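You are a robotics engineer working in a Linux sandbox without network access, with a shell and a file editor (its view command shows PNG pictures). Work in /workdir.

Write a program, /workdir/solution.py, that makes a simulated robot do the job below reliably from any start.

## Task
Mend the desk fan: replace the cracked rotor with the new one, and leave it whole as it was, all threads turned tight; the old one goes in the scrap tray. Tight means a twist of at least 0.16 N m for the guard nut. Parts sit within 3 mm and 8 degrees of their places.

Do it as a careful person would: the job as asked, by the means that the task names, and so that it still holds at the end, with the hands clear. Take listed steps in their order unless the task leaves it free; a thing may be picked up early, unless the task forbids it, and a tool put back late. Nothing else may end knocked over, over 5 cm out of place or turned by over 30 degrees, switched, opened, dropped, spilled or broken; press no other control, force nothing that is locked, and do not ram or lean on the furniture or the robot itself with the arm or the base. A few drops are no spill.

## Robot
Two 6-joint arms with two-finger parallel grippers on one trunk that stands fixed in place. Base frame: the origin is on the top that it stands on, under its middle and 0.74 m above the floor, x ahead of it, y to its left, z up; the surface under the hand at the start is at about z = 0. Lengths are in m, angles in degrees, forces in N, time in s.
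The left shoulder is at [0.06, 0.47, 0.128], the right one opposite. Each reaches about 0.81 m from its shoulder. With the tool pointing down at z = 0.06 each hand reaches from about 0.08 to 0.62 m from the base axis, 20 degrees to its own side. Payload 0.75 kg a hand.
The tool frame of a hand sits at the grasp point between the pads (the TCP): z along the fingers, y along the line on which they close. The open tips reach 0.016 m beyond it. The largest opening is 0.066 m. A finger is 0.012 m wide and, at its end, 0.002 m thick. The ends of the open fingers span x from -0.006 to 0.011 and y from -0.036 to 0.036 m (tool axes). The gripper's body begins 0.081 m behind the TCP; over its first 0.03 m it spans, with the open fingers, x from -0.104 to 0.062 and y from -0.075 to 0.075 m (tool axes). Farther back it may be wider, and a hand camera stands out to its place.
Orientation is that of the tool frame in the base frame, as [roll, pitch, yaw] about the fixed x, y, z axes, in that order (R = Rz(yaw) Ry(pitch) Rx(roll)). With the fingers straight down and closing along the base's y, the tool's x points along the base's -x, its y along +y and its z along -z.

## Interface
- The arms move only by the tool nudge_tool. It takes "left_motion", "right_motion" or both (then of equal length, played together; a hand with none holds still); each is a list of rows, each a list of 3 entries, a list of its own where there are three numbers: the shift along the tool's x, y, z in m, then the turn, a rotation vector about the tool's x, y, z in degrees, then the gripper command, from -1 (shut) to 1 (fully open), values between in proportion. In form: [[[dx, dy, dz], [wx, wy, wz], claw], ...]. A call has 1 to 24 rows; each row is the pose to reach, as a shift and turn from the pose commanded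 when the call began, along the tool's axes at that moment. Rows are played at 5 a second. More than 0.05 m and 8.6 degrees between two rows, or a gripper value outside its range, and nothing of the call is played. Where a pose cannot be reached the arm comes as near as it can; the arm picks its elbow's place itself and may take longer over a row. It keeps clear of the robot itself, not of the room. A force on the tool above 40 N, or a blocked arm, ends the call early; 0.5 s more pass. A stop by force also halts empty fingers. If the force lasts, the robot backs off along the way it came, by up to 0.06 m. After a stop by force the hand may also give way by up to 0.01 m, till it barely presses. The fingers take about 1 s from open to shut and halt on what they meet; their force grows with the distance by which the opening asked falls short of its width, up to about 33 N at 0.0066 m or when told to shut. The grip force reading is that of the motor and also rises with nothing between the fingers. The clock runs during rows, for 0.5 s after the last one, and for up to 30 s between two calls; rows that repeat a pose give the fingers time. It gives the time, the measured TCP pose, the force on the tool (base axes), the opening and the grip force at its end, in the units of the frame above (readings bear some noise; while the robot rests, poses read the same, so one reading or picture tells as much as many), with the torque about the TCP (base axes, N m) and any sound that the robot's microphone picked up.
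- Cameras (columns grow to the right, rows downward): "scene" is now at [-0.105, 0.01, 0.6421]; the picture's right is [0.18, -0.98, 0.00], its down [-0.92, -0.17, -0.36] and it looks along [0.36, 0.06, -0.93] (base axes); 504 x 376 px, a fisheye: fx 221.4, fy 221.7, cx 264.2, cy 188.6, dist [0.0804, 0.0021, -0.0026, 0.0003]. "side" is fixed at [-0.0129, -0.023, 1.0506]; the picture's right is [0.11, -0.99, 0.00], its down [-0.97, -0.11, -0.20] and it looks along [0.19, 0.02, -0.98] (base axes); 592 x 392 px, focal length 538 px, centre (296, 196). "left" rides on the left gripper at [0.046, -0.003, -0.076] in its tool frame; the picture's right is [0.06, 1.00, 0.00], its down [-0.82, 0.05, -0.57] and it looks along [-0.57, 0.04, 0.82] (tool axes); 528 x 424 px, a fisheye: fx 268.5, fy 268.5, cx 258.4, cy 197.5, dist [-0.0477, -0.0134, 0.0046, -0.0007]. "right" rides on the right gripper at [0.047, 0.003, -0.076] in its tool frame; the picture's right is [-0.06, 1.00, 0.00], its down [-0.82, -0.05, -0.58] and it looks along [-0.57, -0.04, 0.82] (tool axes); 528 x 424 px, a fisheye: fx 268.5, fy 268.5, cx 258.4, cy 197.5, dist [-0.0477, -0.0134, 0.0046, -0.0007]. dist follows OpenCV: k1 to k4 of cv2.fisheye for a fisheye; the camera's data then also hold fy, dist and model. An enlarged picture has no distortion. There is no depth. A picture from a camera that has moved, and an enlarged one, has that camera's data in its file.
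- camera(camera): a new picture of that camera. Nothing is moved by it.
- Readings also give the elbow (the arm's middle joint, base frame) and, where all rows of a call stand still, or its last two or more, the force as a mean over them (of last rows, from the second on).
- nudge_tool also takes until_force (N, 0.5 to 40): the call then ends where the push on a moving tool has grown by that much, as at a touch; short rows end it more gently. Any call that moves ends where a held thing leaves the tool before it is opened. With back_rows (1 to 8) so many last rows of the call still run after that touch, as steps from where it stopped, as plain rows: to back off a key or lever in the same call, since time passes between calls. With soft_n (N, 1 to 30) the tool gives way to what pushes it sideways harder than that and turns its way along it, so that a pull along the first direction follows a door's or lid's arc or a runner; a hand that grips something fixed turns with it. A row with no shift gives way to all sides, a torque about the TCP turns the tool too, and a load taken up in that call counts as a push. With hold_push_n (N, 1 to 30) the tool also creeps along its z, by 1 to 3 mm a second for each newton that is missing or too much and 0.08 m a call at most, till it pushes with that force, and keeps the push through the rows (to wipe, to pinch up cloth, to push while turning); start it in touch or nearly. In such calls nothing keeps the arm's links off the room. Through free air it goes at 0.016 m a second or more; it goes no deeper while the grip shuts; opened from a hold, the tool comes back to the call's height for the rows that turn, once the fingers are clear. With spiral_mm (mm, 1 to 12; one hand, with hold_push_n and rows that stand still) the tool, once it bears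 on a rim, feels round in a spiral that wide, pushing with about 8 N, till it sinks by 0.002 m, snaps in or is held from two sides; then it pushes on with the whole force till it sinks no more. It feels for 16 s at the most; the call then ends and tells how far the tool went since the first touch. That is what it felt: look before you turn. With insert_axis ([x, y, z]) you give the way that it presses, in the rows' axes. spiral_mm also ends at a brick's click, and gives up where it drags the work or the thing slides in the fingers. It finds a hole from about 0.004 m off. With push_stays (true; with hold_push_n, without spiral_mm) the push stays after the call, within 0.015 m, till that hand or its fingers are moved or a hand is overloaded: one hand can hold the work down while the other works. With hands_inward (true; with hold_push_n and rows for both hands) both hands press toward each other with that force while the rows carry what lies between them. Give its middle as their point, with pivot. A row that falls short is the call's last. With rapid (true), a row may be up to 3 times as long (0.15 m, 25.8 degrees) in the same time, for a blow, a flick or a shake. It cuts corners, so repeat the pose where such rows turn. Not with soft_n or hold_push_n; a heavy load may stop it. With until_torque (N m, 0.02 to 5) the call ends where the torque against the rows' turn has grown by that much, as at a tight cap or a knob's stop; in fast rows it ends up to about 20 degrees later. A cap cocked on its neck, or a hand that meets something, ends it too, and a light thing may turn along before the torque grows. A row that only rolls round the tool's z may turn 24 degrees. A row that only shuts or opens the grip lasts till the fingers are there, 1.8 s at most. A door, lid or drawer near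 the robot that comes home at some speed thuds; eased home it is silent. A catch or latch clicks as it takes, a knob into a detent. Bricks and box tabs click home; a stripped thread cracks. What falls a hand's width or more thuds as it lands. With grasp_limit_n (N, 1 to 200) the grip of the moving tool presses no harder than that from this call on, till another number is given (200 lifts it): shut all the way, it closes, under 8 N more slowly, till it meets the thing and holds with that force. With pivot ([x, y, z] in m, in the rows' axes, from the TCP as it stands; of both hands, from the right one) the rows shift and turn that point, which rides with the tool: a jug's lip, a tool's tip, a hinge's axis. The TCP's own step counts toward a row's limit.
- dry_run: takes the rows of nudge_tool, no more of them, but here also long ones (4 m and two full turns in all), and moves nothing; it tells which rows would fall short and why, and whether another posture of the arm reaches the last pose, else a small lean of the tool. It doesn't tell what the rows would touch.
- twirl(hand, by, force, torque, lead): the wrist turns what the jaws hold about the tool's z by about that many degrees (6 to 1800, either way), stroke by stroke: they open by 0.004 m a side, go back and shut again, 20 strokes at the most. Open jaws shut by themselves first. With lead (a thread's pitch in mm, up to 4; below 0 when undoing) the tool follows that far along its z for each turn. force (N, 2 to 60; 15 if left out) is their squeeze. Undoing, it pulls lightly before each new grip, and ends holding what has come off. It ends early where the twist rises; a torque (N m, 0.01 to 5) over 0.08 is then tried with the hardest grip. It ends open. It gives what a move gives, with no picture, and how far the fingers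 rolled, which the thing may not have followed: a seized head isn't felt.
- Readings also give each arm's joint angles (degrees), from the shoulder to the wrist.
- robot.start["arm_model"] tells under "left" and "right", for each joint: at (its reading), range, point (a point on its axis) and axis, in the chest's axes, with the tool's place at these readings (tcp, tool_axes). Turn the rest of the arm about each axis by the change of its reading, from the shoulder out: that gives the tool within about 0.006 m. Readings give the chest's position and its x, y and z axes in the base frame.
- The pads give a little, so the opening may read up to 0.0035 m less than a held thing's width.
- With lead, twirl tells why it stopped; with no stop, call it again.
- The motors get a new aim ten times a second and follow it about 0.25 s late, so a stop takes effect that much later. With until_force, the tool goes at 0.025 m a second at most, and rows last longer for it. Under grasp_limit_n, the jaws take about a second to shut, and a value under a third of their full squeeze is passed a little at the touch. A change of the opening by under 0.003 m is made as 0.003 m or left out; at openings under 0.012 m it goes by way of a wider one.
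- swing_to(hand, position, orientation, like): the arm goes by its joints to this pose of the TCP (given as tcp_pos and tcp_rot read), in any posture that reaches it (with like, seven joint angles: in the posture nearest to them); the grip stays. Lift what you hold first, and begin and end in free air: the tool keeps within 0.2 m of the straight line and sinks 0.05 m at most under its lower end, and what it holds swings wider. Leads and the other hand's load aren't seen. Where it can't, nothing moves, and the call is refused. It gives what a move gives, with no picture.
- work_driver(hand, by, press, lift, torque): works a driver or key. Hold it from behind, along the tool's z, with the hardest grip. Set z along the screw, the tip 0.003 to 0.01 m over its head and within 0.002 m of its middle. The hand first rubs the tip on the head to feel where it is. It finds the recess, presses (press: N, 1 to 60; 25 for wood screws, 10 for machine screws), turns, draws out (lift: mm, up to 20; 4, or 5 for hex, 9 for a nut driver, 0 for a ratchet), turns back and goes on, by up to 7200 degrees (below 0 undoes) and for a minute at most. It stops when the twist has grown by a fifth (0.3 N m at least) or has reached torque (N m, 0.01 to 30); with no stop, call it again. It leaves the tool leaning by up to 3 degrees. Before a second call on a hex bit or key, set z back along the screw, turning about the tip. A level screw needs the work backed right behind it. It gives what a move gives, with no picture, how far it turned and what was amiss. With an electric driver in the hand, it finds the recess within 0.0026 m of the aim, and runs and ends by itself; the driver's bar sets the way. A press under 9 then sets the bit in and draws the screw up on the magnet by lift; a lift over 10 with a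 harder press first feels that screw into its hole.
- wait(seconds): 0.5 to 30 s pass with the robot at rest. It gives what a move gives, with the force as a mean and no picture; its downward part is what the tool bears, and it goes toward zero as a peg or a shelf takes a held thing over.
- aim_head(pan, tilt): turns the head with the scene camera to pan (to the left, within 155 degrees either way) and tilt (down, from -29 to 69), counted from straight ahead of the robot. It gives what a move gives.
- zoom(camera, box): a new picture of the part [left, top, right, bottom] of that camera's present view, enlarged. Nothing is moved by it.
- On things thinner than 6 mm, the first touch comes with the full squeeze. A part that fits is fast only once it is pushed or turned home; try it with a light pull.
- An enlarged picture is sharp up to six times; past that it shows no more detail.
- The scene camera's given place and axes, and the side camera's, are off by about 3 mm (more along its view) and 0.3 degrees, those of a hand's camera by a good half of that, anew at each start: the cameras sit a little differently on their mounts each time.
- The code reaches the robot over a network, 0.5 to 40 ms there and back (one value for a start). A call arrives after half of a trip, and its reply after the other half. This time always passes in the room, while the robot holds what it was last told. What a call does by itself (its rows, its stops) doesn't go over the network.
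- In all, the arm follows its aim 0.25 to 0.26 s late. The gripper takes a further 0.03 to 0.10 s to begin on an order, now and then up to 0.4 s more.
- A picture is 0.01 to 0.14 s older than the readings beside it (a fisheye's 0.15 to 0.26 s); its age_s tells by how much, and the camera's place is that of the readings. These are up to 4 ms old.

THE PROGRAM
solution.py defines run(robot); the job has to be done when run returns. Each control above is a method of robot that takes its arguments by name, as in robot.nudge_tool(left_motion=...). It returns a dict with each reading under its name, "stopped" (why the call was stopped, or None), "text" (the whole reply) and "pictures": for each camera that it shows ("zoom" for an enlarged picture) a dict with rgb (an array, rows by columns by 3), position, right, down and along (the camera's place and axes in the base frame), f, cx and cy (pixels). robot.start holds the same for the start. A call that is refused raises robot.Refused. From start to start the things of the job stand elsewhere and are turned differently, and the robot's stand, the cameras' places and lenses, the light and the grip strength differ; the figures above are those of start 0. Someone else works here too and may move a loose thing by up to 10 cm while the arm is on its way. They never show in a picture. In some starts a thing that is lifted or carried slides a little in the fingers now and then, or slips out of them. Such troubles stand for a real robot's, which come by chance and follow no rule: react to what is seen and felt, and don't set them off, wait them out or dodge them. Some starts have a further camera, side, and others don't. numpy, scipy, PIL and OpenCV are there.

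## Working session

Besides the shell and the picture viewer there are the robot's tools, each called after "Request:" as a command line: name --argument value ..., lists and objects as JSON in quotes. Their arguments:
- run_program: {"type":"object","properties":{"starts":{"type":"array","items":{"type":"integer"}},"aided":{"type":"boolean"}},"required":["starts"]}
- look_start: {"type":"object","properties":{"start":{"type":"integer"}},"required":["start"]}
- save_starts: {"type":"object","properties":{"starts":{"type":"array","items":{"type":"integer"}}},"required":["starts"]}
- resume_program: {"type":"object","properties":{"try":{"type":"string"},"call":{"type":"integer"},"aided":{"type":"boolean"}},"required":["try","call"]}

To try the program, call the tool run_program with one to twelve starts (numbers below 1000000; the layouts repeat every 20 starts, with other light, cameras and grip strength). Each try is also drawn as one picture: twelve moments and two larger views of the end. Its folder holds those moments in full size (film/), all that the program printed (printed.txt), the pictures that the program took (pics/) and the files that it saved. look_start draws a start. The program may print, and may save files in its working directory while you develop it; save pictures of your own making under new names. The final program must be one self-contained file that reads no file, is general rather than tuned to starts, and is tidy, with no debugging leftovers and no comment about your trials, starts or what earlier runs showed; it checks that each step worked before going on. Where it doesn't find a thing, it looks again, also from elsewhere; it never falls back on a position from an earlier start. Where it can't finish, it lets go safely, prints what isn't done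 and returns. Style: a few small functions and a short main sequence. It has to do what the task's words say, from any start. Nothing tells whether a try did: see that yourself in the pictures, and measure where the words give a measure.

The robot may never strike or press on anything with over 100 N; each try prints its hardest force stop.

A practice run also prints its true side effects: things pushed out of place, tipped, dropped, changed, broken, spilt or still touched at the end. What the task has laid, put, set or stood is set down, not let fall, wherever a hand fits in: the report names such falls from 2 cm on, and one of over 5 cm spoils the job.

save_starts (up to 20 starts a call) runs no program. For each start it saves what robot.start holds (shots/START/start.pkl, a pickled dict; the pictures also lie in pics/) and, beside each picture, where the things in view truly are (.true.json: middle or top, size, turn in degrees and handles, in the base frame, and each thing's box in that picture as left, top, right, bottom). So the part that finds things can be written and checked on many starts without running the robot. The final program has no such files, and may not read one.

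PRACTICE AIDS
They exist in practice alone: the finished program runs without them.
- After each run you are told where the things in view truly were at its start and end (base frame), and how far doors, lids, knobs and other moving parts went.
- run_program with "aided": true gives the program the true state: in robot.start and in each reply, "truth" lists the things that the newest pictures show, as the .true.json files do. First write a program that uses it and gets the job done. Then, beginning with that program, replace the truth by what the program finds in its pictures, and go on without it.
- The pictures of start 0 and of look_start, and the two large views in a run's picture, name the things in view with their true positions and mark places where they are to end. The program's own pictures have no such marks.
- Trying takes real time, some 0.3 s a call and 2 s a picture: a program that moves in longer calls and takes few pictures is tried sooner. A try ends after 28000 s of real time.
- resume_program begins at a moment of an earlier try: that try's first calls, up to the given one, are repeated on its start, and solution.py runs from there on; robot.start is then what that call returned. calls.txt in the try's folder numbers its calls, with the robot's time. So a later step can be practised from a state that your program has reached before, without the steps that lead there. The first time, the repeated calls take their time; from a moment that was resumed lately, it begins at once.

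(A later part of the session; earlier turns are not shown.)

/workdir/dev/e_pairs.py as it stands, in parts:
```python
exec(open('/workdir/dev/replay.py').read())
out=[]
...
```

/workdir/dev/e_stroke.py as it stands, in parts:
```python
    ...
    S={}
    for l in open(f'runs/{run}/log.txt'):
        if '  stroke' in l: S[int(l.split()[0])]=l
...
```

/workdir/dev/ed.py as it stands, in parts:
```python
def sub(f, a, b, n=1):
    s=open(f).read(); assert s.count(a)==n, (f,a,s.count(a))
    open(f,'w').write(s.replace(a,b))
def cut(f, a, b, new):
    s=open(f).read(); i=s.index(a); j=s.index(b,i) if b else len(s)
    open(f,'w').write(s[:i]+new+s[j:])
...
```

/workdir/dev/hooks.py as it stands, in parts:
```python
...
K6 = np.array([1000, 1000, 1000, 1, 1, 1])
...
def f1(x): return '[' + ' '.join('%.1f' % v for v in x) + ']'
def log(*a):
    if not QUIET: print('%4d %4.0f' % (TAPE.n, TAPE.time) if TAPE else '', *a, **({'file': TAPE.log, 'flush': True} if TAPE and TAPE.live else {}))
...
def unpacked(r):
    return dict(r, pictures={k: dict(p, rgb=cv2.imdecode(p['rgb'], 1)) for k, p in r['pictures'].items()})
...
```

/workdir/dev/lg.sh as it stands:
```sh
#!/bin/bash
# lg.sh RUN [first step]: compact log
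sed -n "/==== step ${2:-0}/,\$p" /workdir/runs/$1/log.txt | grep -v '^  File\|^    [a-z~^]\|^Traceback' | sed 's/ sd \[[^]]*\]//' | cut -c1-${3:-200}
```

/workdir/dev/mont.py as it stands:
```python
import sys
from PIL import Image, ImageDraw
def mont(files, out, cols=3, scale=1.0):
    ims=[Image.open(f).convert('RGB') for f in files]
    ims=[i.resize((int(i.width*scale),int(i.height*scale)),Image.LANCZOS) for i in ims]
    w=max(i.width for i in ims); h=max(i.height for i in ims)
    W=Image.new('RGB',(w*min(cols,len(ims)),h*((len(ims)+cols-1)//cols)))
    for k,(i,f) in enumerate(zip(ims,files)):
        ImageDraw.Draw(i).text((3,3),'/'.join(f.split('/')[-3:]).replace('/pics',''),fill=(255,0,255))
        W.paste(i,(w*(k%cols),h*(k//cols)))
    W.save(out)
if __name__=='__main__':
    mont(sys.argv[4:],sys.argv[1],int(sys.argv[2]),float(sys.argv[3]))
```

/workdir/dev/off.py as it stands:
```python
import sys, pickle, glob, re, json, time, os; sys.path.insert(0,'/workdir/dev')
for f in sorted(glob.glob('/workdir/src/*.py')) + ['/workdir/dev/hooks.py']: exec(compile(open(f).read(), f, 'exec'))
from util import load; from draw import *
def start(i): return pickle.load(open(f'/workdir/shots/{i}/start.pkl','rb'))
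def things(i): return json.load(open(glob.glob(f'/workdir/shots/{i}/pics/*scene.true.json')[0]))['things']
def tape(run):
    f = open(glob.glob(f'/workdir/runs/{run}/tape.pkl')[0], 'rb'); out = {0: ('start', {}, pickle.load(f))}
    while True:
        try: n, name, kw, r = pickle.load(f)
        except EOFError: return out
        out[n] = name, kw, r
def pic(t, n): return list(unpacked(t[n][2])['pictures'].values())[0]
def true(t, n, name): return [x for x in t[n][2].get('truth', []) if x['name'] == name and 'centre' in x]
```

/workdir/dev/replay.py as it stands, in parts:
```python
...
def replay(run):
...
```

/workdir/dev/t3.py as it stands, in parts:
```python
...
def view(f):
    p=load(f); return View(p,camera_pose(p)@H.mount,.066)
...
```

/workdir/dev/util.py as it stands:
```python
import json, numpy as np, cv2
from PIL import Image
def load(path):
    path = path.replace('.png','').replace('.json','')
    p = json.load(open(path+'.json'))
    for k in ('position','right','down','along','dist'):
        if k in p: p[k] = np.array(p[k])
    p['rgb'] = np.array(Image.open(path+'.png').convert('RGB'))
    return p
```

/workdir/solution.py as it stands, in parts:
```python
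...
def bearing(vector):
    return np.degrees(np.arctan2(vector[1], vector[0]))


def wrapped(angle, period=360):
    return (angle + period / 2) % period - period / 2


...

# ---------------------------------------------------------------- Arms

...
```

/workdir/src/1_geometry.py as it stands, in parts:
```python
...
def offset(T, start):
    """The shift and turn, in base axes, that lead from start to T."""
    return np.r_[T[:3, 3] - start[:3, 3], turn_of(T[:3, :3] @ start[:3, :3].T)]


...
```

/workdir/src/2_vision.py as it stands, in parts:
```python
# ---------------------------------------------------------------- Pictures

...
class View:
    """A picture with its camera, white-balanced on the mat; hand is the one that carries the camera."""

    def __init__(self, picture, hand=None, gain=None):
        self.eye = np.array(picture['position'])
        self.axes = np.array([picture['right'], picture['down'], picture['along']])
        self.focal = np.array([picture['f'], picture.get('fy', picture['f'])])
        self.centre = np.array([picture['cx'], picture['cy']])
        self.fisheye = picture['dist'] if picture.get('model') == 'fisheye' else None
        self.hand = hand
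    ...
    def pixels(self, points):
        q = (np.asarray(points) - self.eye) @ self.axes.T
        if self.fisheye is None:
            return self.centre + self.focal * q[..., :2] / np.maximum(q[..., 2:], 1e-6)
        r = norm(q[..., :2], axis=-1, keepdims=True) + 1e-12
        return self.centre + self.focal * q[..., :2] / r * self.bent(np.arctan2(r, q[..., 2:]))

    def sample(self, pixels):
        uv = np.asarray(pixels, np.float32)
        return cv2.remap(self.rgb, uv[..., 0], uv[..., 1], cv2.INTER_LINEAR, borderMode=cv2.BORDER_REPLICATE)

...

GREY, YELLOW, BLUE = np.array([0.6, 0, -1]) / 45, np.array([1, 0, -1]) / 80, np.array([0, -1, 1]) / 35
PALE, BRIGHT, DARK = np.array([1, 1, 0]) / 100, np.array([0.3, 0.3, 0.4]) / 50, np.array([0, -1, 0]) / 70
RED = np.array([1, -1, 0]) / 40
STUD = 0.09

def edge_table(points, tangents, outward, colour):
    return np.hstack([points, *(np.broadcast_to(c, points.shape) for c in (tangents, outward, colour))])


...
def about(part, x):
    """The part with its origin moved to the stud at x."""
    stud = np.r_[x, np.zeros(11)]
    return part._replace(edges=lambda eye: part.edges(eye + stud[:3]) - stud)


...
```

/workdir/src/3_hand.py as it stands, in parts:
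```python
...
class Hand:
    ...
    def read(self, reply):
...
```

View /tmp/m.png

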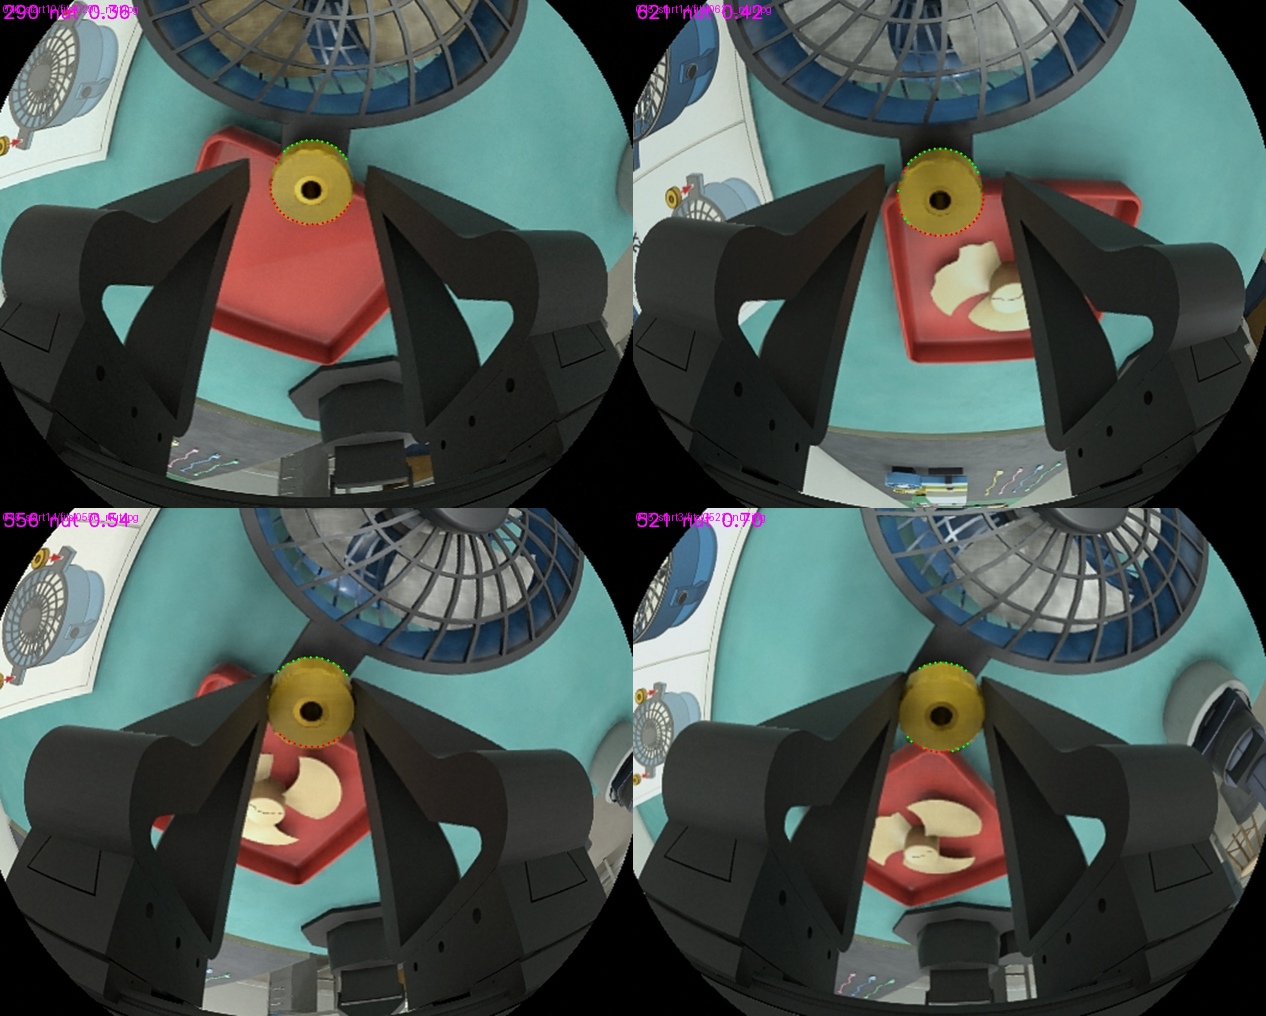

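```bash
cd /workdir && dev/lg.sh 045_start12 5 | cut -c1-200 | sed -n '14,32p;70,100p'; python3 - <<'EOF'
exec(open('/workdir/dev/off.py').read())
for run,ns,side in (('045_start10',range(402,412),'left'),('045_start10',range(477,488),'left'),('045_start12',range(394,404),'right')):
    t=tape(run); print(run)
    for n in ns:
        name,kw,r=t[n]
        if name=='nudge_tool':
            s='left' if 'left_motion' in kw else 'right'
            print(n,s,len(kw[s+'_motion']),f1(np.array(kw[s+'_motion'][-1][0])*1000),r[s+'_tcp_pos'],r[s+'_joint angles'],r[s+'_force'],[ (x['centre'],x['tilt']) for x in true(t,n,'fan guard')])
EOF
```

```text
 384  586   tilt right [-1.7 -3.0 0.0]
 386  591   fit guard r q 0.75 n 130 d [-0.2 -0.2 -2.1 -0.3 0.2 3.0] at [294.7 -6.2 140.2] y-41 t0.2 TRUE [298.0 -19.0 145.0] y-42.0 t0
 391  602   settle 5 [0.8 -0.2 0.4 -0.0 -0.1 0.0] bias [1.5 1.7 7.0 0.6 -0.3 0.1]
 392  602   fit guard r q 0.69 n 129 d [-0.1 0.2 0.0 -0.2 -0.2 -4.5] at [293.9 -6.1 127.8] y-49 t0.3 TRUE [298.0 -19.0 132.0] y-45.0 t0
 392  602   fit fan r q 0.69 n 150 d [-0.1 0.1 0.1 -0.0 0.0 0.1] at [294.5 -6.0 98.1] y-44 t0.1 TRUE [298.0 -19.0 53.0] y-45.0 t0
 398  615   settle 5 [-0.0 0.1 -0.4 0.2 -0.0 0.0] bias [-0.5 2.2 6.1 0.6 -0.2 -0.0]
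 399  616     sink [2.1] [296.4 -3.8 134.0] [0.8 1.8 5.6]
 400  617     sink [2.5] [296.2 -4.0 131.5] [-0.2 -2.4  5.5]
 401  618     sink [0.1] [296.2 -4.0 131.4] [ 1.8  1.2 11.6]
 402  619     sink [0.0] [296.3 -3.8 131.4] [ 1.3  0.9 14.8]
 403  619   fit guard r q 0.82 n 130 d [0.1 -0.2 -0.0 0.3 0.2 4.5] at [294.9 -6.2 109.2] y-40 t0.4 TRUE [299.0 -19.0 114.0] y-40.0 t0
 403  619   rel [0.5 -0.2 11.2 -0.1 0.4 4.5] [ 1.3  0.9 14.8]
 403  619 TROUBLE fitting the guard the guard stands on its studs
 411  631   free ahead 0.243
 411  631   spot [117.0 -152.0 0.0] margin 0.012
 414  638   fit guard r q 0.95 n 130 d [0.0 -0.1 -0.1 0.1 -0.1 0.0] at [118.6 -156.3 50.2] y-7 t0.2 TRUE [125.0 -171.0 55.0] y-8.0 t1
 416  642   settle 2 [0.4 -0.9 -3.4 -0.3 0.2 -0.0] bias [-0.8 1.4 0.7 0.2 0.0 -0.1]
 417  643     sink [4.2] [116.4 -149.4 49.9] [ 0.7 -2.4  3.4]
 418  644     sink [4.2] [116.0 -150.6 45.7] [ 0.4 -1.   4.1]
 487  739     true [('k fan', [0.298, -0.019, 0.053], -45.0, 0), ('guard', [0.299, -0.019, 0.104], -45.0, 0)]
 487  739 ==== step 6 doing up the right nut
 491  746   fit fan S q 0.91 n 246 d [-0.4 0.3 1.1 -0.1 -0.2 0.1] at [303.4 -18.9 100.1] y-44 t0.2 TRUE [298.0 -19.0 53.0] y-45.0 t0
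 494  748   fit nut S q 0.08 n 48 d [6.8 -12.1 0.5 0.0 0.0 -0.0] at [-59.2 -191.1 0.5] y113 t0.0 TRUE [-49.0 -196.0 8.0] y-22.0 t0
 495  748   fit nut S q 0.92 n 48 d [-2.6 -0.2 1.6 0.0 -0.0 -0.0] at [-44.6 -197.2 1.6] y-90 t0.0 TRUE [-49.0 -196.0 8.0] y-22.0 t0
 499  758   fit nut r q 0.85 n 48 d [-17.9 17.5 -0.2 -0.0 0.0 0.0] at [-62.5 -179.6 -0.2] y21 t0.0 TRUE [-49.0 -196.0 8.0] y-22.0 t0
 501  762   settle 2 [-1.1 0.2 -0.2 0.0 0.0 -0.2] bias [-1.8 3.2 1.8 0.4 0.1 -0.1]
 502  762   fit nut r q 0.00 n 48 d [0.0 0.0 0.0 0.0 0.0 0.0] at [-62.5 -179.6 -0.2] y21 t0.0 TRUE [-109.0 -200.0 8.0] y-24.0 t0
 502  762 TROUBLE doing up the right nut the nut is not where it was
 513  778   fit fan S q 0.91 n 246 d [0.0 -0.0 1.1 -0.1 -0.2 0.0] at [303.4 -18.9 100.1] y-44 t0.2 TRUE [298.0 -19.0 53.0] y-45.0 t0
 516  780   fit nut S q 0.00 n 48 d [0.0 0.0 0.0 0.0 0.0 0.0] at [-66.0 -179.0 0.0] y113 t0.0 TRUE [-109.0 -200.0 8.0] y-24.0 t0
 517  780   fit nut S q 0.90 n 48 d [-2.2 -1.5 0.9 0.0 0.0 -0.0] at [-104.2 -201.5 0.9] y-90 t0.0 TRUE [-109.0 -200.0 8.0] y-24.0 t0
 521  791   fit nut r q 0.92 n 48 d [-19.8 17.2 -0.1 0.0 0.0 0.0] at [-124.1 -184.3 -0.1] y31 t0.0 TRUE [-109.0 -200.0 8.0] y-24.0 t0
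 522  793   settle 1 [0.2 -0.5 -0.1 0.1 0.2 0.0] bias [-1.7 2.9 1.7 0.4 0.2 -0.1]
 523  793   fit nut r q 0.96 n 48 d [-0.5 -0.7 0.9 0.0 -0.0 -0.0] at [-124.6 -184.9 0.7] y31 t0.0 TRUE [-109.0 -200.0 8.0] y-24.0 t0
 525  798   settle 2 [0.6 0.3 0.9 -0.1 0.0 0.0] bias [-0.2 0.4 1.1 0.1 -0.0 -0.0]
 529  801   fit nut r q 1.00 n 27 d [-0.8 0.1 -0.4 -0.0 0.0 0.0] at [-128.0 -179.9 22.3] y31 t3.5 TRUE [-112.0 -195.0 29.0] y-23.0 t3
 532  810   fit nut r q 0.96 n 27 d [0.1 -0.1 -0.0 -0.0 0.0 0.0] at [368.0 -82.4 162.4] y-44 t0.3 TRUE [370.0 -93.0 170.0] y-97.0 t1
 532  810   fit fan r q 0.68 n 149 d [-6.1 10.9 -0.3 0.6 -0.9 -0.1] at [361.6 -70.9 98.7] y-44 t1.1 TRUE [298.0 -19.0 53.0] y-45.0 t0
 532  810   tilt right [-2.0 -3.6 0.0]
 533  812   settle 1 [-0.7 0.2 2.0 0.2 -0.3 -0.1] bias [-0.6 0.5 2.5 0.2 -0.2 -0.1]
 534  812   fit nut r q 0.96 n 27 d [-0.0 -0.0 0.1 0.0 -0.0 0.0] at [361.0 -72.5 132.7] y-45 t0.4 TRUE [364.0 -83.0 140.0] y-98.0 t1
 534  812   fit fan r q 0.62 n 71 d [-0.1 0.9 -0.1 0.2 0.2 0.6] at [360.0 -70.9 98.6] y-44 t0.3 TRUE [298.0 -19.0 53.0] y-45.0 t0
 535  815   settle 1 [-0.0 0.1 0.7 0.1 0.0 0.1] bias [-0.6 0.6 2.9 0.3 -0.2 -0.1]
 536  815   fit nut r q 1.00 n 27 d [0.0 0.1 -0.4 -0.0 0.0 0.0] at [360.2 -71.2 118.6] y-44 t0.2 TRUE [363.0 -82.0 126.0] y-98.0 t1
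 536  815   fit fan r q 0.69 n 52 d [-0.1 -0.0 0.3 -0.1 -0.0 0.0] at [359.9 -70.9 98.9] y-44 t0.2 TRUE [298.0 -19.0 53.0] y-45.0 t0
 542  828   settle 5 [-0.8 0.1 0.1 0.1 0.1 -0.1] bias [0.6 1.9 6.3 0.6 -0.4 -0.2]
 543  828   fit nut r q 1.00 n 27 d [0.0 0.1 0.2 -0.0 0.0 0.0] at [361.1 -69.8 113.2] y129 t0.1 TRUE [362.0 -84.0 120.0] y75.0 t1
 543  828   fit fan r q 0.57 n 83 d [1.0 2.7 0.3 0.1 0.1 -0.3] at [360.9 -68.2 99.2] y-44 t0.3 TRUE [298.0 -19.0 53.0] y-45.0 t0
 545  832   settle 2 [0.5 -0.0 0.6 0.3 -0.1 0.1] bias [1.6 1.6 5.6 0.7 -0.5 -0.1]
 546  833     sink [1.8] [359.8 -68.9 129.8] [-5.8 -7.6  0.7]
045_start10
402 left 8 [1.7 0.7 19.8] [0.3514, 0.0821, 0.1445] [54.1, 24.8, 0.0, 71.2, -2.6, 82.0, 80.3] [-1.5, 2.1, 2.4] [([0.351, 0.09, 0.129], 1)]
403 left 8 [0.4 -0.4 -2.5] [0.3503, 0.0836, 0.1473] [54.2, 24.1, 0.0, 71.8, -2.6, 81.7, 80.3] [-3.7, 5.5, -0.2] [([0.35, 0.091, 0.132], 0)]
404 left 8 [0.3 -1.6 -0.4] [0.3491, 0.0819, 0.1458] [54.4, 24.4, 0.0, 71.6, -2.7, 81.9, 80.7] [-3.4, 7.0, 0.8] [([0.349, 0.09, 0.131], 1)]
405 left 8 [-1.1 -0.9 -1.5] [0.3497, 0.08, 0.1451] [54.4, 24.7, 0.0, 71.2, -2.4, 81.8, 80.2] [-10.9, 15.8, -4.9] [([0.349, 0.088, 0.13], 1)]
406 left 8 [-1.3 0.4 -2.0] [0.3509, 0.0807, 0.1466] [54.3, 24.8, 0.0, 70.8, -2.7, 82.3, 80.7] [-11.2, 15.2, -5.3] [([0.351, 0.089, 0.131], 1)]
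408 left 8 [0.4 2.6 15.2] [0.351, 0.0826, 0.1364] [54.1, 23.9, 0.0, 74.3, -2.5, 78.5, 80.1] [1.9, -4.5, 5.4] [([0.351, 0.09, 0.121], 1)]
409 left 8 [0.5 0.4 3.2] [0.351, 0.0831, 0.1302] [54.1, 24.6, 0.0, 74.3, -2.5, 78.7, 80.5] [-6.3, 8.0, -2.6] [([0.351, 0.091, 0.115], 0)]
410 left 2 [0.2 0.1 4.0] [0.3515, 0.0826, 0.1295] [54.1, 24.7, 0.0, 74.3, -2.5, 78.5, 80.5] [1.9, -2.3, 6.7] [([0.351, 0.091, 0.114], 0)]
411 left 2 [0.2 0.1 4.0] [0.3516, 0.0826, 0.1291] [54.1, 24.8, 0.0, 74.3, -2.5, 78.5, 80.4] [-7.1, 9.5, 4.4] [([0.351, 0.091, 0.114], 0)]
045_start10
477 left 8 [0.8 0.4 14.9] [0.3505, 0.0806, 0.1347] [54.3, 24.6, 0.0, 73.5, -2.7, 79.2, 80.3] [3.1, -3.1, 5.2] [([0.351, 0.089, 0.119], 0)]
478 left 8 [0.1 0.7 1.0] [0.3497, 0.0812, 0.1311] [54.4, 24.7, 0.0, 73.9, -2.6, 78.9, 80.4] [-4.9, 7.8, -1.3] [([0.35, 0.09, 0.115], 0)]
479 left 8 [-0.4 -0.1 -1.5] [0.3476, 0.0835, 0.1314] [54.4, 24.2, 0.0, 74.7, -2.6, 78.8, 80.6] [-10.1, 13.4, -3.6] [([0.348, 0.092, 0.116], 0)]
480 left 8 [-1.0 -2.1 -1.2] [0.3508, 0.0807, 0.1322] [54.2, 24.9, 0.0, 73.5, -2.3, 79.2, 79.9] [-11.2, 15.4, -5.1] [([0.351, 0.089, 0.117], 0)]
481 left 8 [0.2 0.6 -0.8] [0.3521, 0.0809, 0.138] [54.2, 24.2, 0.0, 73.4, -2.6, 79.0, 79.9] [2.3, -3.1, 5.6] [([0.352, 0.089, 0.122], 1)]
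482 left 8 [1.3 1.1 3.2] [0.3503, 0.082, 0.1318] [54.2, 24.6, 0.0, 74.1, -2.6, 78.8, 80.4] [-3.1, 4.1, -0.3] [([0.351, 0.09, 0.116], 0)]
483 left 2 [0.2 0.1 4.0] [0.35, 0.0816, 0.1271] [54.3, 25.2, 0.0, 74.0, -2.5, 78.9, 80.5] [-7.7, 12.7, -3.4] [([0.35, 0.09, 0.112], 1)]
484 left 2 [0.2 0.1 4.0] [0.3499, 0.0814, 0.1233] [54.3, 25.6, 0.0, 73.9, -2.5, 78.9, 80.4] [-9.9, 13.1, -4.1] [([0.35, 0.09, 0.108], 1)]
485 left 2 [0.2 0.1 4.0] [0.3501, 0.0812, 0.1212] [54.3, 25.9, 0.0, 73.9, -2.5, 78.9, 80.4] [-3.6, 5.4, 3.5] [([0.35, 0.09, 0.106], 1)]
486 left 2 [0.2 0.1 4.0] [0.3507, 0.0803, 0.1189] [54.3, 26.0, 0.0, 74.3, -2.5, 78.0, 80.4] [5.4, -8.8, 11.1] [([0.351, 0.089, 0.104], 0)]
487 left 2 [0.2 0.1 4.0] [0.3506, 0.0803, 0.1188] [54.3, 25.7, 0.0, 74.7, -2.5, 77.5, 80.4] [9.2, -12.3, 15.9] [([0.351, 0.089, 0.104], 0)]
045_start12
394 right 8 [-0.7 -0.3 0.7] [0.297, -0.0047, 0.137] [63.6, 32.2, 0.0, 60.5, -1.5, 83.8, 16.4] [-4.4, -7.7, 0.6] [([0.299, -0.02, 0.119], 0)]
395 right 8 [0.3 0.6 0.9] [0.2973, -0.0046, 0.1351] [63.6, 32.2, 0.0, 60.8, -1.5, 83.4, 16.4] [-6.2, -13.8, -3.2] [([0.3, -0.02, 0.117], 0)]
396 right 8 [0.4 0.7 -0.4] [0.2972, -0.0045, 0.1339] [63.6, 32.4, 0.0, 60.8, -1.5, 83.4, 16.4] [-7.1, -15.6, -2.8] [([0.3, -0.02, 0.116], 0)]
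397 right 8 [0.4 0.6 -1.3] [0.297, -0.0041, 0.1365] [63.6, 32.0, 0.0, 60.9, -1.4, 83.3, 16.0] [2.4, 5.4, 5.6] [([0.299, -0.019, 0.119], 0)]
398 right 8 [0.6 0.3 0.5] [0.2962, -0.0046, 0.1361] [63.7, 32.3, 0.0, 60.5, -1.6, 83.9, 16.4] [-4.0, -6.8, -0.4] [([0.299, -0.02, 0.119], 0)]
399 right 2 [0.2 0.0 4.0] [0.2964, -0.0038, 0.134] [63.7, 32.5, 0.0, 60.5, -1.5, 83.7, 16.4] [0.8, 1.8, 5.6] [([0.299, -0.019, 0.116], 0)]
400 right 2 [0.2 0.0 4.0] [0.2962, -0.004, 0.1315] [63.7, 32.8, 0.0, 60.5, -1.5, 83.7, 16.4] [-0.2, -2.4, 5.5] [([0.298, -0.019, 0.114], 1)]
401 right 2 [0.2 0.0 4.0] [0.2962, -0.004, 0.1314] [63.7, 32.8, 0.0, 60.5, -1.5, 83.7, 16.4] [1.8, 1.2, 11.6] [([0.298, -0.019, 0.114], 1)]
402 right 2 [0.2 0.0 4.0] [0.2963, -0.0038, 0.1314] [63.7, 32.8, 0.0, 60.5, -1.5, 83.7, 16.5] [1.3, 0.9, 14.8] [([0.299, -0.019, 0.114], 0)]
```

```bash
cd /workdir && ls runs/045_start12/fits | sed -n '60,75p' | tr '\n' ' '; python3 dev/mont.py /tmp/m.png 2 0.6 runs/045_start12/fits/038[34]_guard.jpg runs/045_start12/fits/0386_guard.jpg runs/045_start12/fits/0392_guard.jpg runs/045_start12/fits/0403_guard.jpg; dev/lg.sh 045_start12 5 | cut -c1-200 | sed -n '1,15p'
```

```text
0347_newrotor.jpg 0362_fan.jpg 0365_guard.jpg 0368_fan.jpg 0370_fan.jpg 0373_guard.jpg 0378_guard.jpg 0384_guard.jpg 0386_guard.jpg 0392_fan.jpg 0392_guard.jpg 0403_guard.jpg 0414_guard.jpg 0436_fan.jpg 0439_guard.jpg 0442_fan.jpg  358  544 ==== step 5 fitting the guard
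 362  550   fit fan S q 0.98 n 202 d [0.0 0.0 -0.6 -0.3 -0.4 0.0] at [303.7 -19.1 98.4] y-44 t0.5 TRUE [298.0 -19.0 53.0] y-45.0 t0
 365  553   fit guard S q 0.88 n 246 d [11.2 -16.1 2.7 0.2 0.1 -1.1] at [131.2 -168.1 6.7] y-14 t0.2 TRUE [127.0 -167.0 9.0] y-14.0 t0
 368  560   fit fan r q 0.97 n 183 d [-8.6 13.1 -1.6 0.1 -0.0 0.1] at [295.1 -6.1 97.4] y-44 t0.1 TRUE [298.0 -19.0 53.0] y-45.0 t0
 368  560   tilt right [-1.7 -3.0 0.0]
 369  563   settle 1 [-0.7 -0.5 -1.1 -0.1 -0.1 -0.1] bias [0.3 0.7 3.4 0.2 -0.1 -0.1]
 370  563   fit fan r q 0.95 n 169 d [-0.4 0.1 0.6 0.2 -0.0 0.1] at [294.6 -6.0 98.0] y-44 t0.2 TRUE [298.0 -19.0 53.0] y-45.0 t0
 373  569   fit guard r q 0.83 n 198 d [-10.3 14.9 -1.0 0.5 0.2 1.1] at [120.9 -153.2 3.0] y-13 t0.5 TRUE [127.0 -167.0 9.0] y-14.0 t0
 373  569   tilt right [-1.5 -3.4 0.0]
 377  578   settle 4 [0.4 0.5 -0.7 0.1 0.1 0.0] bias [1.7 4.0 1.7 0.5 -0.1 -0.1]
 378  578   fit guard r q 0.91 n 160 d [-0.8 0.9 1.2 -0.0 0.2 0.2] at [120.3 -152.9 4.0] y-13 t0.2 TRUE [127.0 -167.0 9.0] y-14.0 t0
 380  582   settle 2 [-0.4 -0.7 -0.5 -0.1 0.0 -0.1] bias [0.9 1.6 0.6 0.1 0.0 -0.1]
 384  586   fit guard r q 0.93 n 123 d [0.5 0.3 -0.1 0.0 0.0 0.0] at [122.6 -146.2 26.8] y-13 t3.8 TRUE [129.0 -161.0 31.0] y-14.0 t4
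 384  586   tilt right [-1.7 -3.0 0.0]
 386  591   fit guard r q 0.75 n 130 d [-0.2 -0.2 -2.1 -0.3 0.2 3.0] at [294.7 -6.2 140.2] y-41 t0.2 TRUE [298.0 -19.0 145.0] y-42.0 t0
```

View /tmp/m.png

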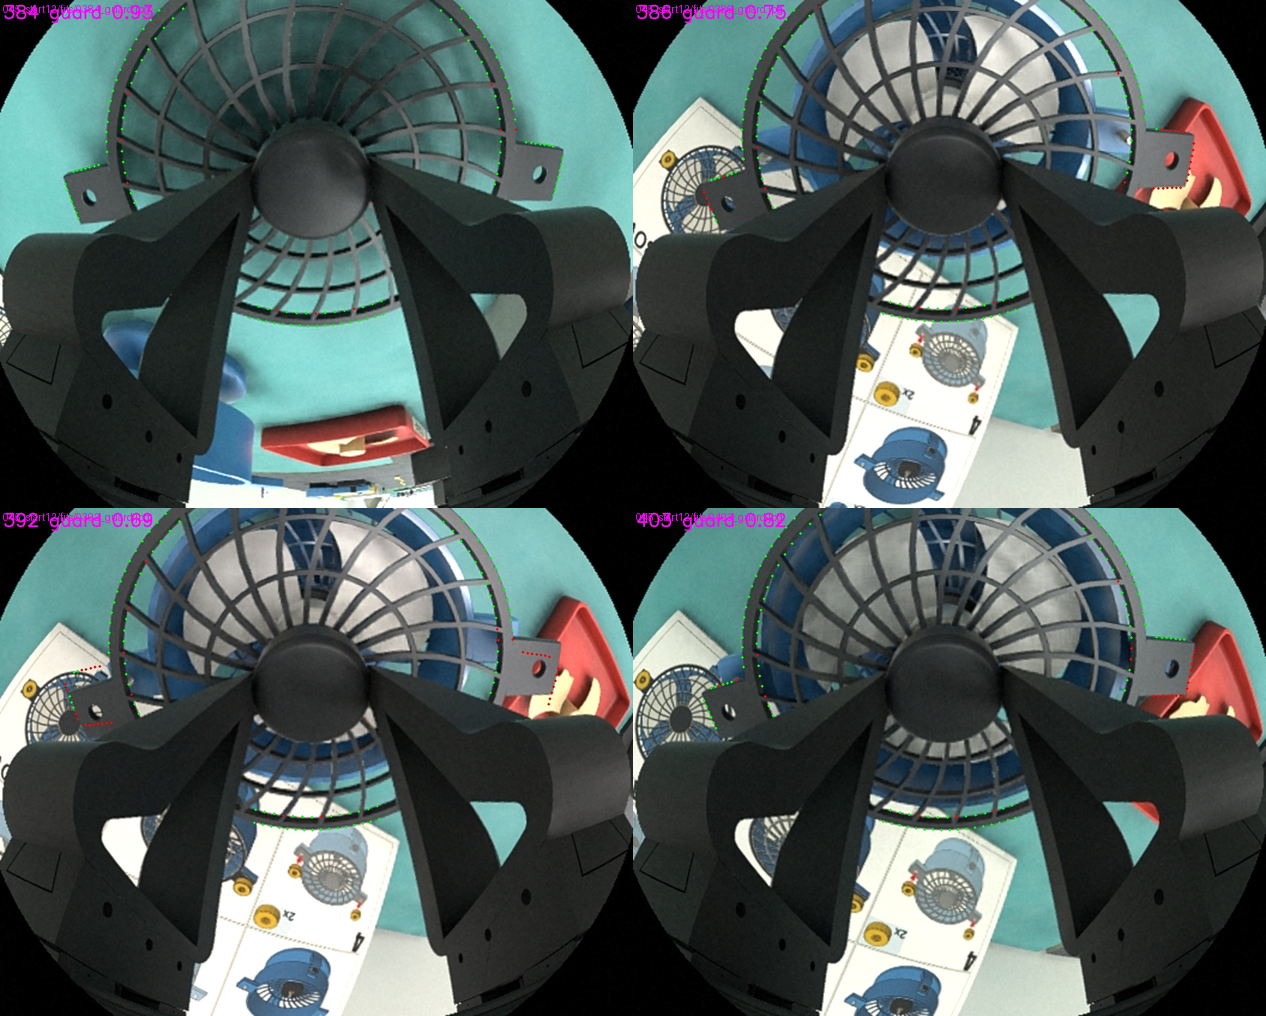

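```bash
cd /workdir && cat dev/replay.py dev/ed.py; grep -n "\.rgb\|sample(" src/*.py dev/hooks.py
```

```text
"""replay(run): runs that try's own solution.py on its tape; gives the fit calls (n, view, part, guess, args, T, q)."""
exec(open('/workdir/dev/off.py').read())
def replay(run):
    t = tape(run); ns = {'__name__': 'old'}; calls = []
    exec(compile(open(f'/workdir/runs/{run}/solution.py').read(), 'old', 'exec'), ns)
    class Fake:
        live = False; time = 0; truth = []; aided = 'truth' in t[0][2]
        class Refused(Exception): pass
        def __init__(s): s.start = unpacked(t[0][2]); s.n = 0
        def __getattr__(s, name):
            def call(**kw):
                s.n += 1
                if s.n not in t or t[s.n][0] != name: raise SystemExit
                r = unpacked(t[s.n][2])
                if r['pictures']: s.truth = r.get('truth') or []
                return r
            return call
    ns['TAPE'] = f = Fake(); ns['QUIET'] = True; ns['log_fit'] = lambda *a: None
    old = ns['fit']
    def fit(view, part, guess, *a, **k):
        T, q = old(view, part, guess, *a, **k); calls.append((f.n, view, part, guess, a, T, q, f.truth)); return T, q
    ns['fit'] = fit
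    try: ns['_run'](f)
    except (SystemExit, ns['Trouble']): pass
    return calls
def sub(f, a, b, n=1):
    s=open(f).read(); assert s.count(a)==n, (f,a,s.count(a))
    open(f,'w').write(s.replace(a,b))
def cut(f, a, b, new):
    s=open(f).read(); i=s.index(a); j=s.index(b,i) if b else len(s)
    open(f,'w').write(s[:i]+new+s[j:])
G,V,H,B,S=(f'/workdir/src/{n}.py' for n in ('1_geometry','2_vision','3_hand','4_bench','5_steps'))
src/2_vision.py:26:        self.rgb = (rgb * gain).astype(np.float32)
src/2_vision.py:39:    def sample(self, pixels):
src/2_vision.py:41:        return cv2.remap(self.rgb, uv[..., 0], uv[..., 1], cv2.INTER_LINEAR, borderMode=cv2.BORDER_REPLICATE)
src/2_vision.py:71:    return (colour(*view.sample(view.pixels(points)).transpose(2, 0, 1)) & view.shows(points)).astype(np.uint8)
src/2_vision.py:234:    profile = np.einsum('ijk,ik->ij', sum(view.sample(across + s * along) for s in (-1, 0, 1)) / 3, colours)
src/2_vision.py:272:    contrast = np.einsum('ijk,jk->ij', view.sample(uv - 2 * normals) - view.sample(uv + 2 * normals), edges[:, 9:])
dev/hooks.py:13:    im = np.clip(view.rgb, 0, 255).astype(np.uint8)
```

```bash
cd /workdir && python3 - <<'EOF'
exec(open('dev/ed.py').read())
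sub(V,'''        self.rgb = (rgb * gain).astype(np.float32)
        self.size = np.array(rgb.shape[1::-1])
''','''        rgb = rgb * gain
        self.image = np.dstack([rgb, rgb.max(2) - 0.6 * rgb.min(2)]).astype(np.float32)
        self.size = np.array(rgb.shape[1::-1])
''')
sub(V,'''    """A picture with its camera, white-balanced on the mat; hand is the one that carries the camera."""''',
'''    """A picture with its camera; hand is the one that carries the camera. The image is white-balanced on the mat
    and has a fourth channel that is low only for dark grey."""''')
sub(V,'cv2.remap(self.rgb,','cv2.remap(self.image,')
sub(V,'colour(*view.sample(view.pixels(points)).transpose(2, 0, 1))','colour(*cv2.split(view.sample(view.pixels(points)))[:3])')
cut(V,'GREY, YELLOW, BLUE =','STUD = 0.09','''GREY, YELLOW, BLUE = np.array([[0, 0, 0, -1], [0.1, 0.9, -1, 0], [0, -1, 1, 0]]) / [[45], [60], [35]]
PALE, BRIGHT, RED = np.array([[1, 1, 0, 0], [0.3, 0.3, 0.4, 0], [1, -1, 0, 0]]) / [[100], [50], [40]]
DARK = np.array([0, -1, 0, 0]) / 70
''')
sub(V,'np.broadcast_to(c, points.shape) for c in (tangents, outward, colour)','np.zeros((len(points), 1)) + c for c in (tangents, outward, colour)')
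sub(V,'np.r_[x, np.zeros(11)]','np.r_[x, np.zeros(12)]')
sub('dev/hooks.py','np.clip(view.rgb, 0, 255)','np.clip(view.image[..., :3], 0, 255)')
EOF
cat > dev/cmp.py <<'EOF'
"""cmp.py RUN...: runs the present vision code along an old tape (same calls) and compares the fits with the logged ones."""
exec(open('/workdir/dev/off.py').read())
for run in sys.argv[1:]:
    t = tape(run); ns = {'__name__': 'old'}; calls = []
    old = open(f'/workdir/runs/{run}/solution.py').read()
    a, b = old.index('# ---------------------------------------------------------------- Pictures'), old.index('# ---------------------------------------------------------------- Arms')
    exec(compile(old[:a] + open('src/2_vision.py').read() + old[b:], 'old', 'exec'), ns)
    class Fake:
        live = False; time = 0; truth = []; aided = 'truth' in t[0][2]
        class Refused(Exception): pass
        def __init__(s): s.start = unpacked(t[0][2]); s.n = 0
        def __getattr__(s, name):
            def call(**kw):
                s.n += 1
                if s.n not in t or t[s.n][0] != name: raise SystemExit
                return unpacked(t[s.n][2])
            return call
    L = {}
    for l in open(f'runs/{run}/log.txt'):
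        m = re.match(r' *(\d+) +\d+ +fit (.*) \w q ([\d.]+) .* at \[(.*?)\] y(\S+) t(\S+)', l)
        if m: L.setdefault((int(m[1]), m[2]), []).append((float(m[3]), np.array(m[4].split(), float), float(m[5]), float(m[6])))
    ns['TAPE'] = f = Fake(); ns['QUIET'] = True; ns['log_fit'] = lambda *a: None
    oldfit = ns['fit']; rows = []
    def fit(view, part, guess, *a, **k):
        T, q = oldfit(view, part, guess, *a, **k)
        if L.get((f.n, part.name)):
            q0, p0, y0, t0 = L[f.n, part.name].pop(0); d = T[:3, 3] * 1000 - p0
            rows.append((part.name, q0, q, *d))
            if norm(d) > 1.2 or abs(q - q0) > .1 or (part.period and abs(wrapped(bearing(T[:, 0]) - y0)) > 1.2): print(' ', f.n, part.name, 'q %.2f -> %.2f' % (q0, q), 'd', f1(d), 'yaw %.1f -> %.1f' % (y0, bearing(T[:, 0])))
        return T, q
    ns['fit'] = fit
    try: ns['_run'](f)
    except (SystemExit, ns['Trouble']): pass
    print(run, 'ended at', f.n, 'of', len(t))
    for name in sorted({r[0] for r in rows}):
        R = np.array([r[1:] for r in rows if r[0] == name]); print('   ', name, len(R), 'mean', np.round(R.mean(0), 2), 'sd', np.round(R.std(0)[2:], 2))
EOF
timeout 550 python3 dev/cmp.py 045_start14 045_start12 045_start3 045_start9
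```

```text
045_start14 ended at 49 of 658
    fan 3 mean [ 0.83  0.85  0.03 -0.06 -0.13] sd [0.13 0.06 0.21]
    nut 4 mean [ 0.99  0.99 -0.03 -0.16 -0.29] sd [0.04 0.04 0.06]
045_start12 ended at 14 of 736
    fan 2 mean [ 0.79  0.81  0.04  0.05 -0.1 ] sd [0.04 0.04 0.22]
  70 fan q 0.86 -> 0.73 d [7.0 0.5 -0.2] yaw -86.0 -> -81.8
  70 fan q 0.74 -> 0.52 d [0.7 -0.2 0.6] yaw -88.0 -> -87.8
  202 guard q 0.82 -> 0.93 d [-0.0 0.0 -0.1] yaw -84.0 -> -84.3
  373 guard q 0.82 -> 0.93 d [-0.0 -0.0 -0.0] yaw -83.0 -> -82.6
  376 guard q 0.82 -> 0.92 d [0.0 0.0 -0.1] yaw -83.0 -> -82.6
  417 fan q 0.67 -> 0.80 d [0.0 0.2 -0.9] yaw -83.0 -> -82.4
  420 fan q 0.65 -> 0.76 d [-0.2 -0.0 -0.2] yaw -82.0 -> -82.3
  422 fan q 0.60 -> 0.72 d [-0.2 -0.2 0.2] yaw -82.0 -> -82.2
  429 fan q 0.71 -> 0.82 d [-0.0 -0.0 0.1] yaw -83.0 -> -82.8
045_start3 ended at 509 of 619
    cracked rotor 5 mean [ 0.82  0.82 -0.   -0.01 -0.01] sd [0.03 0.03 0.03]
    fan 33 mean [ 0.84  0.85  0.28  0.02 -0.06] sd [1.21 0.13 0.27]
    guard 13 mean [ 0.89  0.93 -0.01 -0.02 -0.03] sd [0.07 0.08 0.06]
    new rotor 8 mean [ 0.99  0.98 -0.01  0.01  0.01] sd [0.03 0.02 0.02]
    nut 37 mean [ 0.98  0.97 -0.02 -0.03 -0.35] sd [0.09 0.16 0.2 ]
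    scrap tray 3 mean [ 1.    1.    0.01  0.01 -0.03] sd [0.01 0.01 0.02]
  94 nut q 1.00 -> 0.98 d [1.7 -0.9 -2.2] yaw 31.0 -> 30.7
Trouble in taking the left nut off: the left fingers hold 0.0381 m, not 0.0246 m
045_start9 ended at 119 of 632
    fan 8 mean [ 0.74  0.77  0.12  0.05 -0.36] sd [0.23 0.08 0.35]
    nut 10 mean [ 0.97  0.99  0.21 -0.24 -0.69] sd [0.52 0.25 0.51]
```

```bash
cd /workdir && cat > dev/cmp.py <<'EOF'
"""cmp.py RUN...: the present fit on every picture of an old try, against the old fit (old 3-channel colours are mapped)."""
exec(open('/workdir/dev/replay.py').read())
QUIET = True
log_fit = lambda *a: None
import copy
OLD = [np.array([0.6, 0, -1]) / 45, np.array([1, 0, -1]) / 80, np.array([0, -1, 1]) / 35, np.array([1, 1, 0]) / 100, np.array([0.3, 0.3, 0.4]) / 50, np.array([1, -1, 0]) / 40]
NEW = np.array([GREY, YELLOW, BLUE, PALE, BRIGHT, RED])
def newpart(part):
    def edges(eye):
        e = part.edges(eye)
        return np.hstack([e[:, :9], NEW[np.argmin(norm(e[:, None, 9:] - np.array(OLD), axis=2), 1)]])
    return part._replace(edges=edges)
for run in sys.argv[1:]:
    rows = []
    for n, view, part, guess, a, T0, q0, truth in replay(run):
        if part.name not in ('nut', 'guard', 'fan'): continue
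        v = View.__new__(View); vars(v).update(vars(view)); v.image = np.dstack([view.rgb, view.rgb.max(2) - .6 * view.rgb.min(2)]).astype(np.float32)
        T, q = fit(v, newpart(part), guess, *a); d = offset(T, T0) * K6
        rows.append((part.name, q0, q, *d))
        if norm(d[:3]) > 1.5 or q < q0 - .1 or (part.period and norm(d[3:]) > 1.2) or min(q, q0) < .55: print(' ', n, part.name, 'q %.2f -> %.2f' % (q0, q), 'd', f1(d), 'old d', f1(offset(T0, guess) * K6))
    print(run)
    for name in sorted({r[0] for r in rows}):
        R = np.array([r[1:] for r in rows if r[0] == name]); print('   ', name, len(R), 'mean', np.round(R.mean(0)[:5], 2), 'sd', np.round(R.std(0)[2:5], 2), flush=True)
EOF
(timeout 550 python3 dev/cmp.py 045_start14 045_start12 045_start4 > /tmp/c1.txt 2>&1 &  timeout 550 python3 dev/cmp.py 045_start3 045_start9 045_start11 > /tmp/c2.txt 2>&1; wait); cat /tmp/c1.txt /tmp/c2.txt
```

```text
Trouble in doing up the left nut: the nut is not where it was
The fan is mended.
  70 fan q 0.89 -> 0.84 d [12.3 -5.1 -0.0 -0.0 -0.1 8.6] old d [-7.5 5.9 2.4 -0.3 -0.9 -3.7]
  164 fan q 0.88 -> 0.80 d [6.7 -0.3 0.0 0.0 -0.1 -4.3] old d [-1.4 -0.3 0.4 -0.2 -0.7 17.7]
  556 nut q 0.52 -> 1.00 d [0.1 -0.0 0.2 -0.0 -0.0 -0.0] old d [0.1 -0.1 0.5 0.0 0.0 0.0]
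  556 nut q 0.52 -> 0.92 d [0.8 -1.1 4.2 0.0 0.0 -0.0] old d [-0.1 0.4 -1.2 0.0 0.0 0.0]
  556 nut q 0.54 -> 1.00 d [0.1 -0.0 0.2 -0.0 0.0 0.0] old d [0.5 -0.8 0.9 -0.0 -0.0 0.0]
  556 nut q 0.31 -> 0.41 d [1.5 -2.6 9.0 0.0 0.0 0.0] old d [0.2 -0.1 -0.9 0.0 0.0 0.0]
  556 nut q 0.54 -> 1.00 d [0.4 -0.5 1.9 -0.0 0.0 0.0] old d [0.7 -0.8 0.2 0.0 0.0 0.0]
  593 nut q 0.50 -> 1.00 d [-0.1 -0.3 1.0 0.0 -0.0 -0.0] old d [1.5 0.4 2.0 -0.0 0.0 -0.0]
  600 nut q 0.49 -> 1.00 d [0.0 -0.4 1.3 0.0 0.0 -0.0] old d [1.5 0.5 1.4 -0.0 -0.0 -0.0]
  607 nut q 0.45 -> 0.98 d [-0.0 -0.4 1.2 -0.0 0.0 -0.0] old d [1.3 0.0 0.5 -0.0 -0.0 -0.0]
  614 nut q 0.43 -> 0.98 d [0.1 -0.3 1.0 0.0 -0.0 -0.0] old d [0.5 0.3 0.4 -0.0 0.0 -0.0]
  621 nut q 0.42 -> 0.96 d [0.1 -0.2 0.6 0.0 -0.0 -0.0] old d [1.8 0.4 1.0 0.0 0.0 -0.0]
  644 nut q 0.47 -> 1.00 d [-0.1 0.1 -0.3 -0.0 0.0 0.0] old d [1.6 -1.3 0.3 0.0 -0.0 -0.0]
045_start14
    fan 43 mean [ 0.83  0.84  0.47 -0.12 -0.05] sd [2.09 0.77 0.25]
    guard 13 mean [ 0.86  0.9   0.01  0.01 -0.  ] sd [0.04 0.02 0.02]
    nut 58 mean [ 0.88  0.97  0.03 -0.11  0.18] sd [0.24 0.38 1.39]
Trouble in fitting the guard: the guard stands on its studs
Trouble in doing up the right nut: the nut is not where it was
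The fan is mended.
  69 fan q 0.83 -> 0.57 d [-6.5 -1.7 0.0 -0.0 -0.0 -4.3] old d [0.6 2.2 0.1 0.7 0.2 -0.3]
  69 fan q 0.55 -> 0.41 d [-3.9 -4.1 1.4 0.8 0.1 -5.2] old d [-4.0 12.2 -1.3 1.8 -3.0 -5.5]
  95 nut q 0.08 -> 0.08 d [6.4 7.3 -0.2 -0.0 0.0 -0.0] old d [7.0 -12.0 0.5 0.0 0.0 -0.0]
  169 fan q 0.43 -> 0.44 d [-0.1 0.0 0.0 -0.0 -0.1 -0.0] old d [2.3 -2.2 -1.2 1.2 -2.0 18.1]
  209 guard q 0.81 -> 0.91 d [-0.1 -0.1 -0.1 0.1 -0.2 2.7] old d [-0.0 -0.1 -0.2 0.4 -0.1 -2.4]
  392 guard q 0.69 -> 0.89 d [0.0 -0.1 -0.0 0.2 0.0 4.6] old d [-0.1 0.2 0.0 -0.2 -0.2 -4.5]
  494 nut q 0.08 -> 0.08 d [0.1 0.2 -0.0 0.0 -0.0 0.0] old d [6.8 -12.1 0.5 0.0 0.0 -0.0]
  499 nut q 0.85 -> 0.75 d [-3.8 6.3 -12.5 0.0 -0.0 0.0] old d [-17.9 17.5 -0.2 -0.0 0.0 0.0]
  502 nut q 0.00 -> 0.00 d [0.0 0.0 0.0 0.0 0.0 0.0] old d [0.0 0.0 0.0 0.0 0.0 0.0]
  516 nut q 0.00 -> 0.00 d [0.0 0.0 0.0 0.0 0.0 0.0] old d [0.0 0.0 0.0 0.0 0.0 0.0]
045_start12
    fan 45 mean [ 0.82  0.83 -0.24 -0.12  0.02] sd [1.11 0.64 0.28]
    guard 21 mean [ 0.85  0.89 -0.   -0.02  0.01] sd [0.06 0.04 0.03]
    nut 58 mean [ 0.91  0.9   0.03  0.24 -0.49] sd [0.98 1.25 1.6 ]
The fan is mended.
  73 fan q 0.55 -> 0.56 d [-0.0 -0.1 0.6 -1.1 1.0 0.2] old d [2.0 0.6 -0.5 5.1 -5.2 -6.6]
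  171 fan q 0.52 -> 0.47 d [0.1 0.1 -13.2 3.6 3.9 -4.0] old d [2.1 -5.0 -1.0 0.3 -1.6 5.9]
045_start4
    fan 42 mean [ 0.83  0.84 -0.    0.01 -0.29] sd [0.07 0.05 2.03]
    guard 13 mean [ 0.88  0.9  -0.    0.01  0.  ] sd [0.02 0.02 0.01]
    nut 54 mean [ 0.99  0.99  0.04 -0.   -0.3 ] sd [0.2  0.14 0.23]
The fan is mended.
  70 fan q 0.86 -> 0.73 d [6.8 0.7 0.0 0.0 0.1 4.3] old d [-3.4 0.2 0.8 -0.1 0.1 -11.1]
  70 fan q 0.74 -> 0.51 d [0.7 -0.1 1.3 -0.4 0.4 -0.4] old d [4.1 4.9 -1.9 4.9 -2.9 -12.0]
  161 fan q 0.93 -> 0.91 d [13.4 0.0 -0.2 -0.2 -0.1 -8.6] old d [-7.1 -1.5 -0.2 0.4 -0.1 4.2]
045_start3
    fan 44 mean [ 0.83  0.84  0.49  0.03 -0.01] sd [2.21 0.12 0.26]
    guard 13 mean [ 0.89  0.93  0.    0.01 -0.02] sd [0.03 0.04 0.04]
    nut 58 mean [ 0.96  0.97 -0.    0.   -0.28] sd [0.09 0.12 0.24]
The fan is mended.
  94 nut q 1.00 -> 0.98 d [1.7 -0.9 -2.1 0.0 0.0 0.0] old d [-5.4 -1.9 0.7 0.0 -0.0 -0.0]
  162 fan q 0.53 -> 0.58 d [4.8 3.9 0.4 -0.5 0.3 -4.4] old d [-1.8 -9.4 -1.3 -1.6 -0.3 4.8]
  408 nut q 1.00 -> 0.98 d [1.6 -0.9 -2.1 0.0 0.0 0.0] old d [-5.4 -1.9 0.7 0.0 -0.0 -0.0]
  411 nut q 0.96 -> 0.96 d [0.6 0.3 -2.0 0.0 0.0 0.0] old d [5.0 1.1 -3.1 -0.0 -0.0 0.0]
  428 fan q 0.54 -> 0.64 d [0.1 -0.2 0.1 -0.0 0.1 -0.2] old d [-0.1 0.0 -0.9 0.2 0.1 0.1]
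045_start9
    fan 42 mean [0.79 0.81 0.13 0.1  0.01] sd [0.74 0.6  0.24]
    guard 13 mean [ 0.87  0.88  0.01  0.01 -0.02] sd [0.03 0.01 0.03]
    nut 54 mean [ 0.98  0.99  0.06 -0.02 -0.48] sd [0.35 0.21 0.45]
The fan is mended.
  68 fan q 0.52 -> 0.46 d [-0.1 0.6 0.3 -0.0 -0.4 0.2] old d [-1.8 -2.2 -4.4 1.5 4.3 -1.9]
  167 fan q 0.50 -> 0.51 d [-9.5 -6.9 1.4 2.3 -2.1 4.4] old d [7.4 -0.6 -1.9 -5.4 0.9 0.8]
045_start11
    fan 40 mean [ 0.83  0.84 -0.24 -0.16  0.04] sd [1.48 1.09 0.27]
    guard 13 mean [ 0.88  0.9  -0.    0.   -0.01] sd [0.02 0.01 0.03]
    nut 52 mean [ 0.97  0.98 -0.   -0.   -0.29] sd [0.13 0.14 0.24]
```

```bash
cd /workdir && python3 dev/mont.py /tmp/m.png 2 0.6 runs/045_start12/fits/0499_nut.jpg runs/045_start9/fits/0094_nut.jpg runs/045_start9/fits/0411_nut.jpg runs/045_start12/fits/0069_fan.jpg
```

```text
(no output)
```

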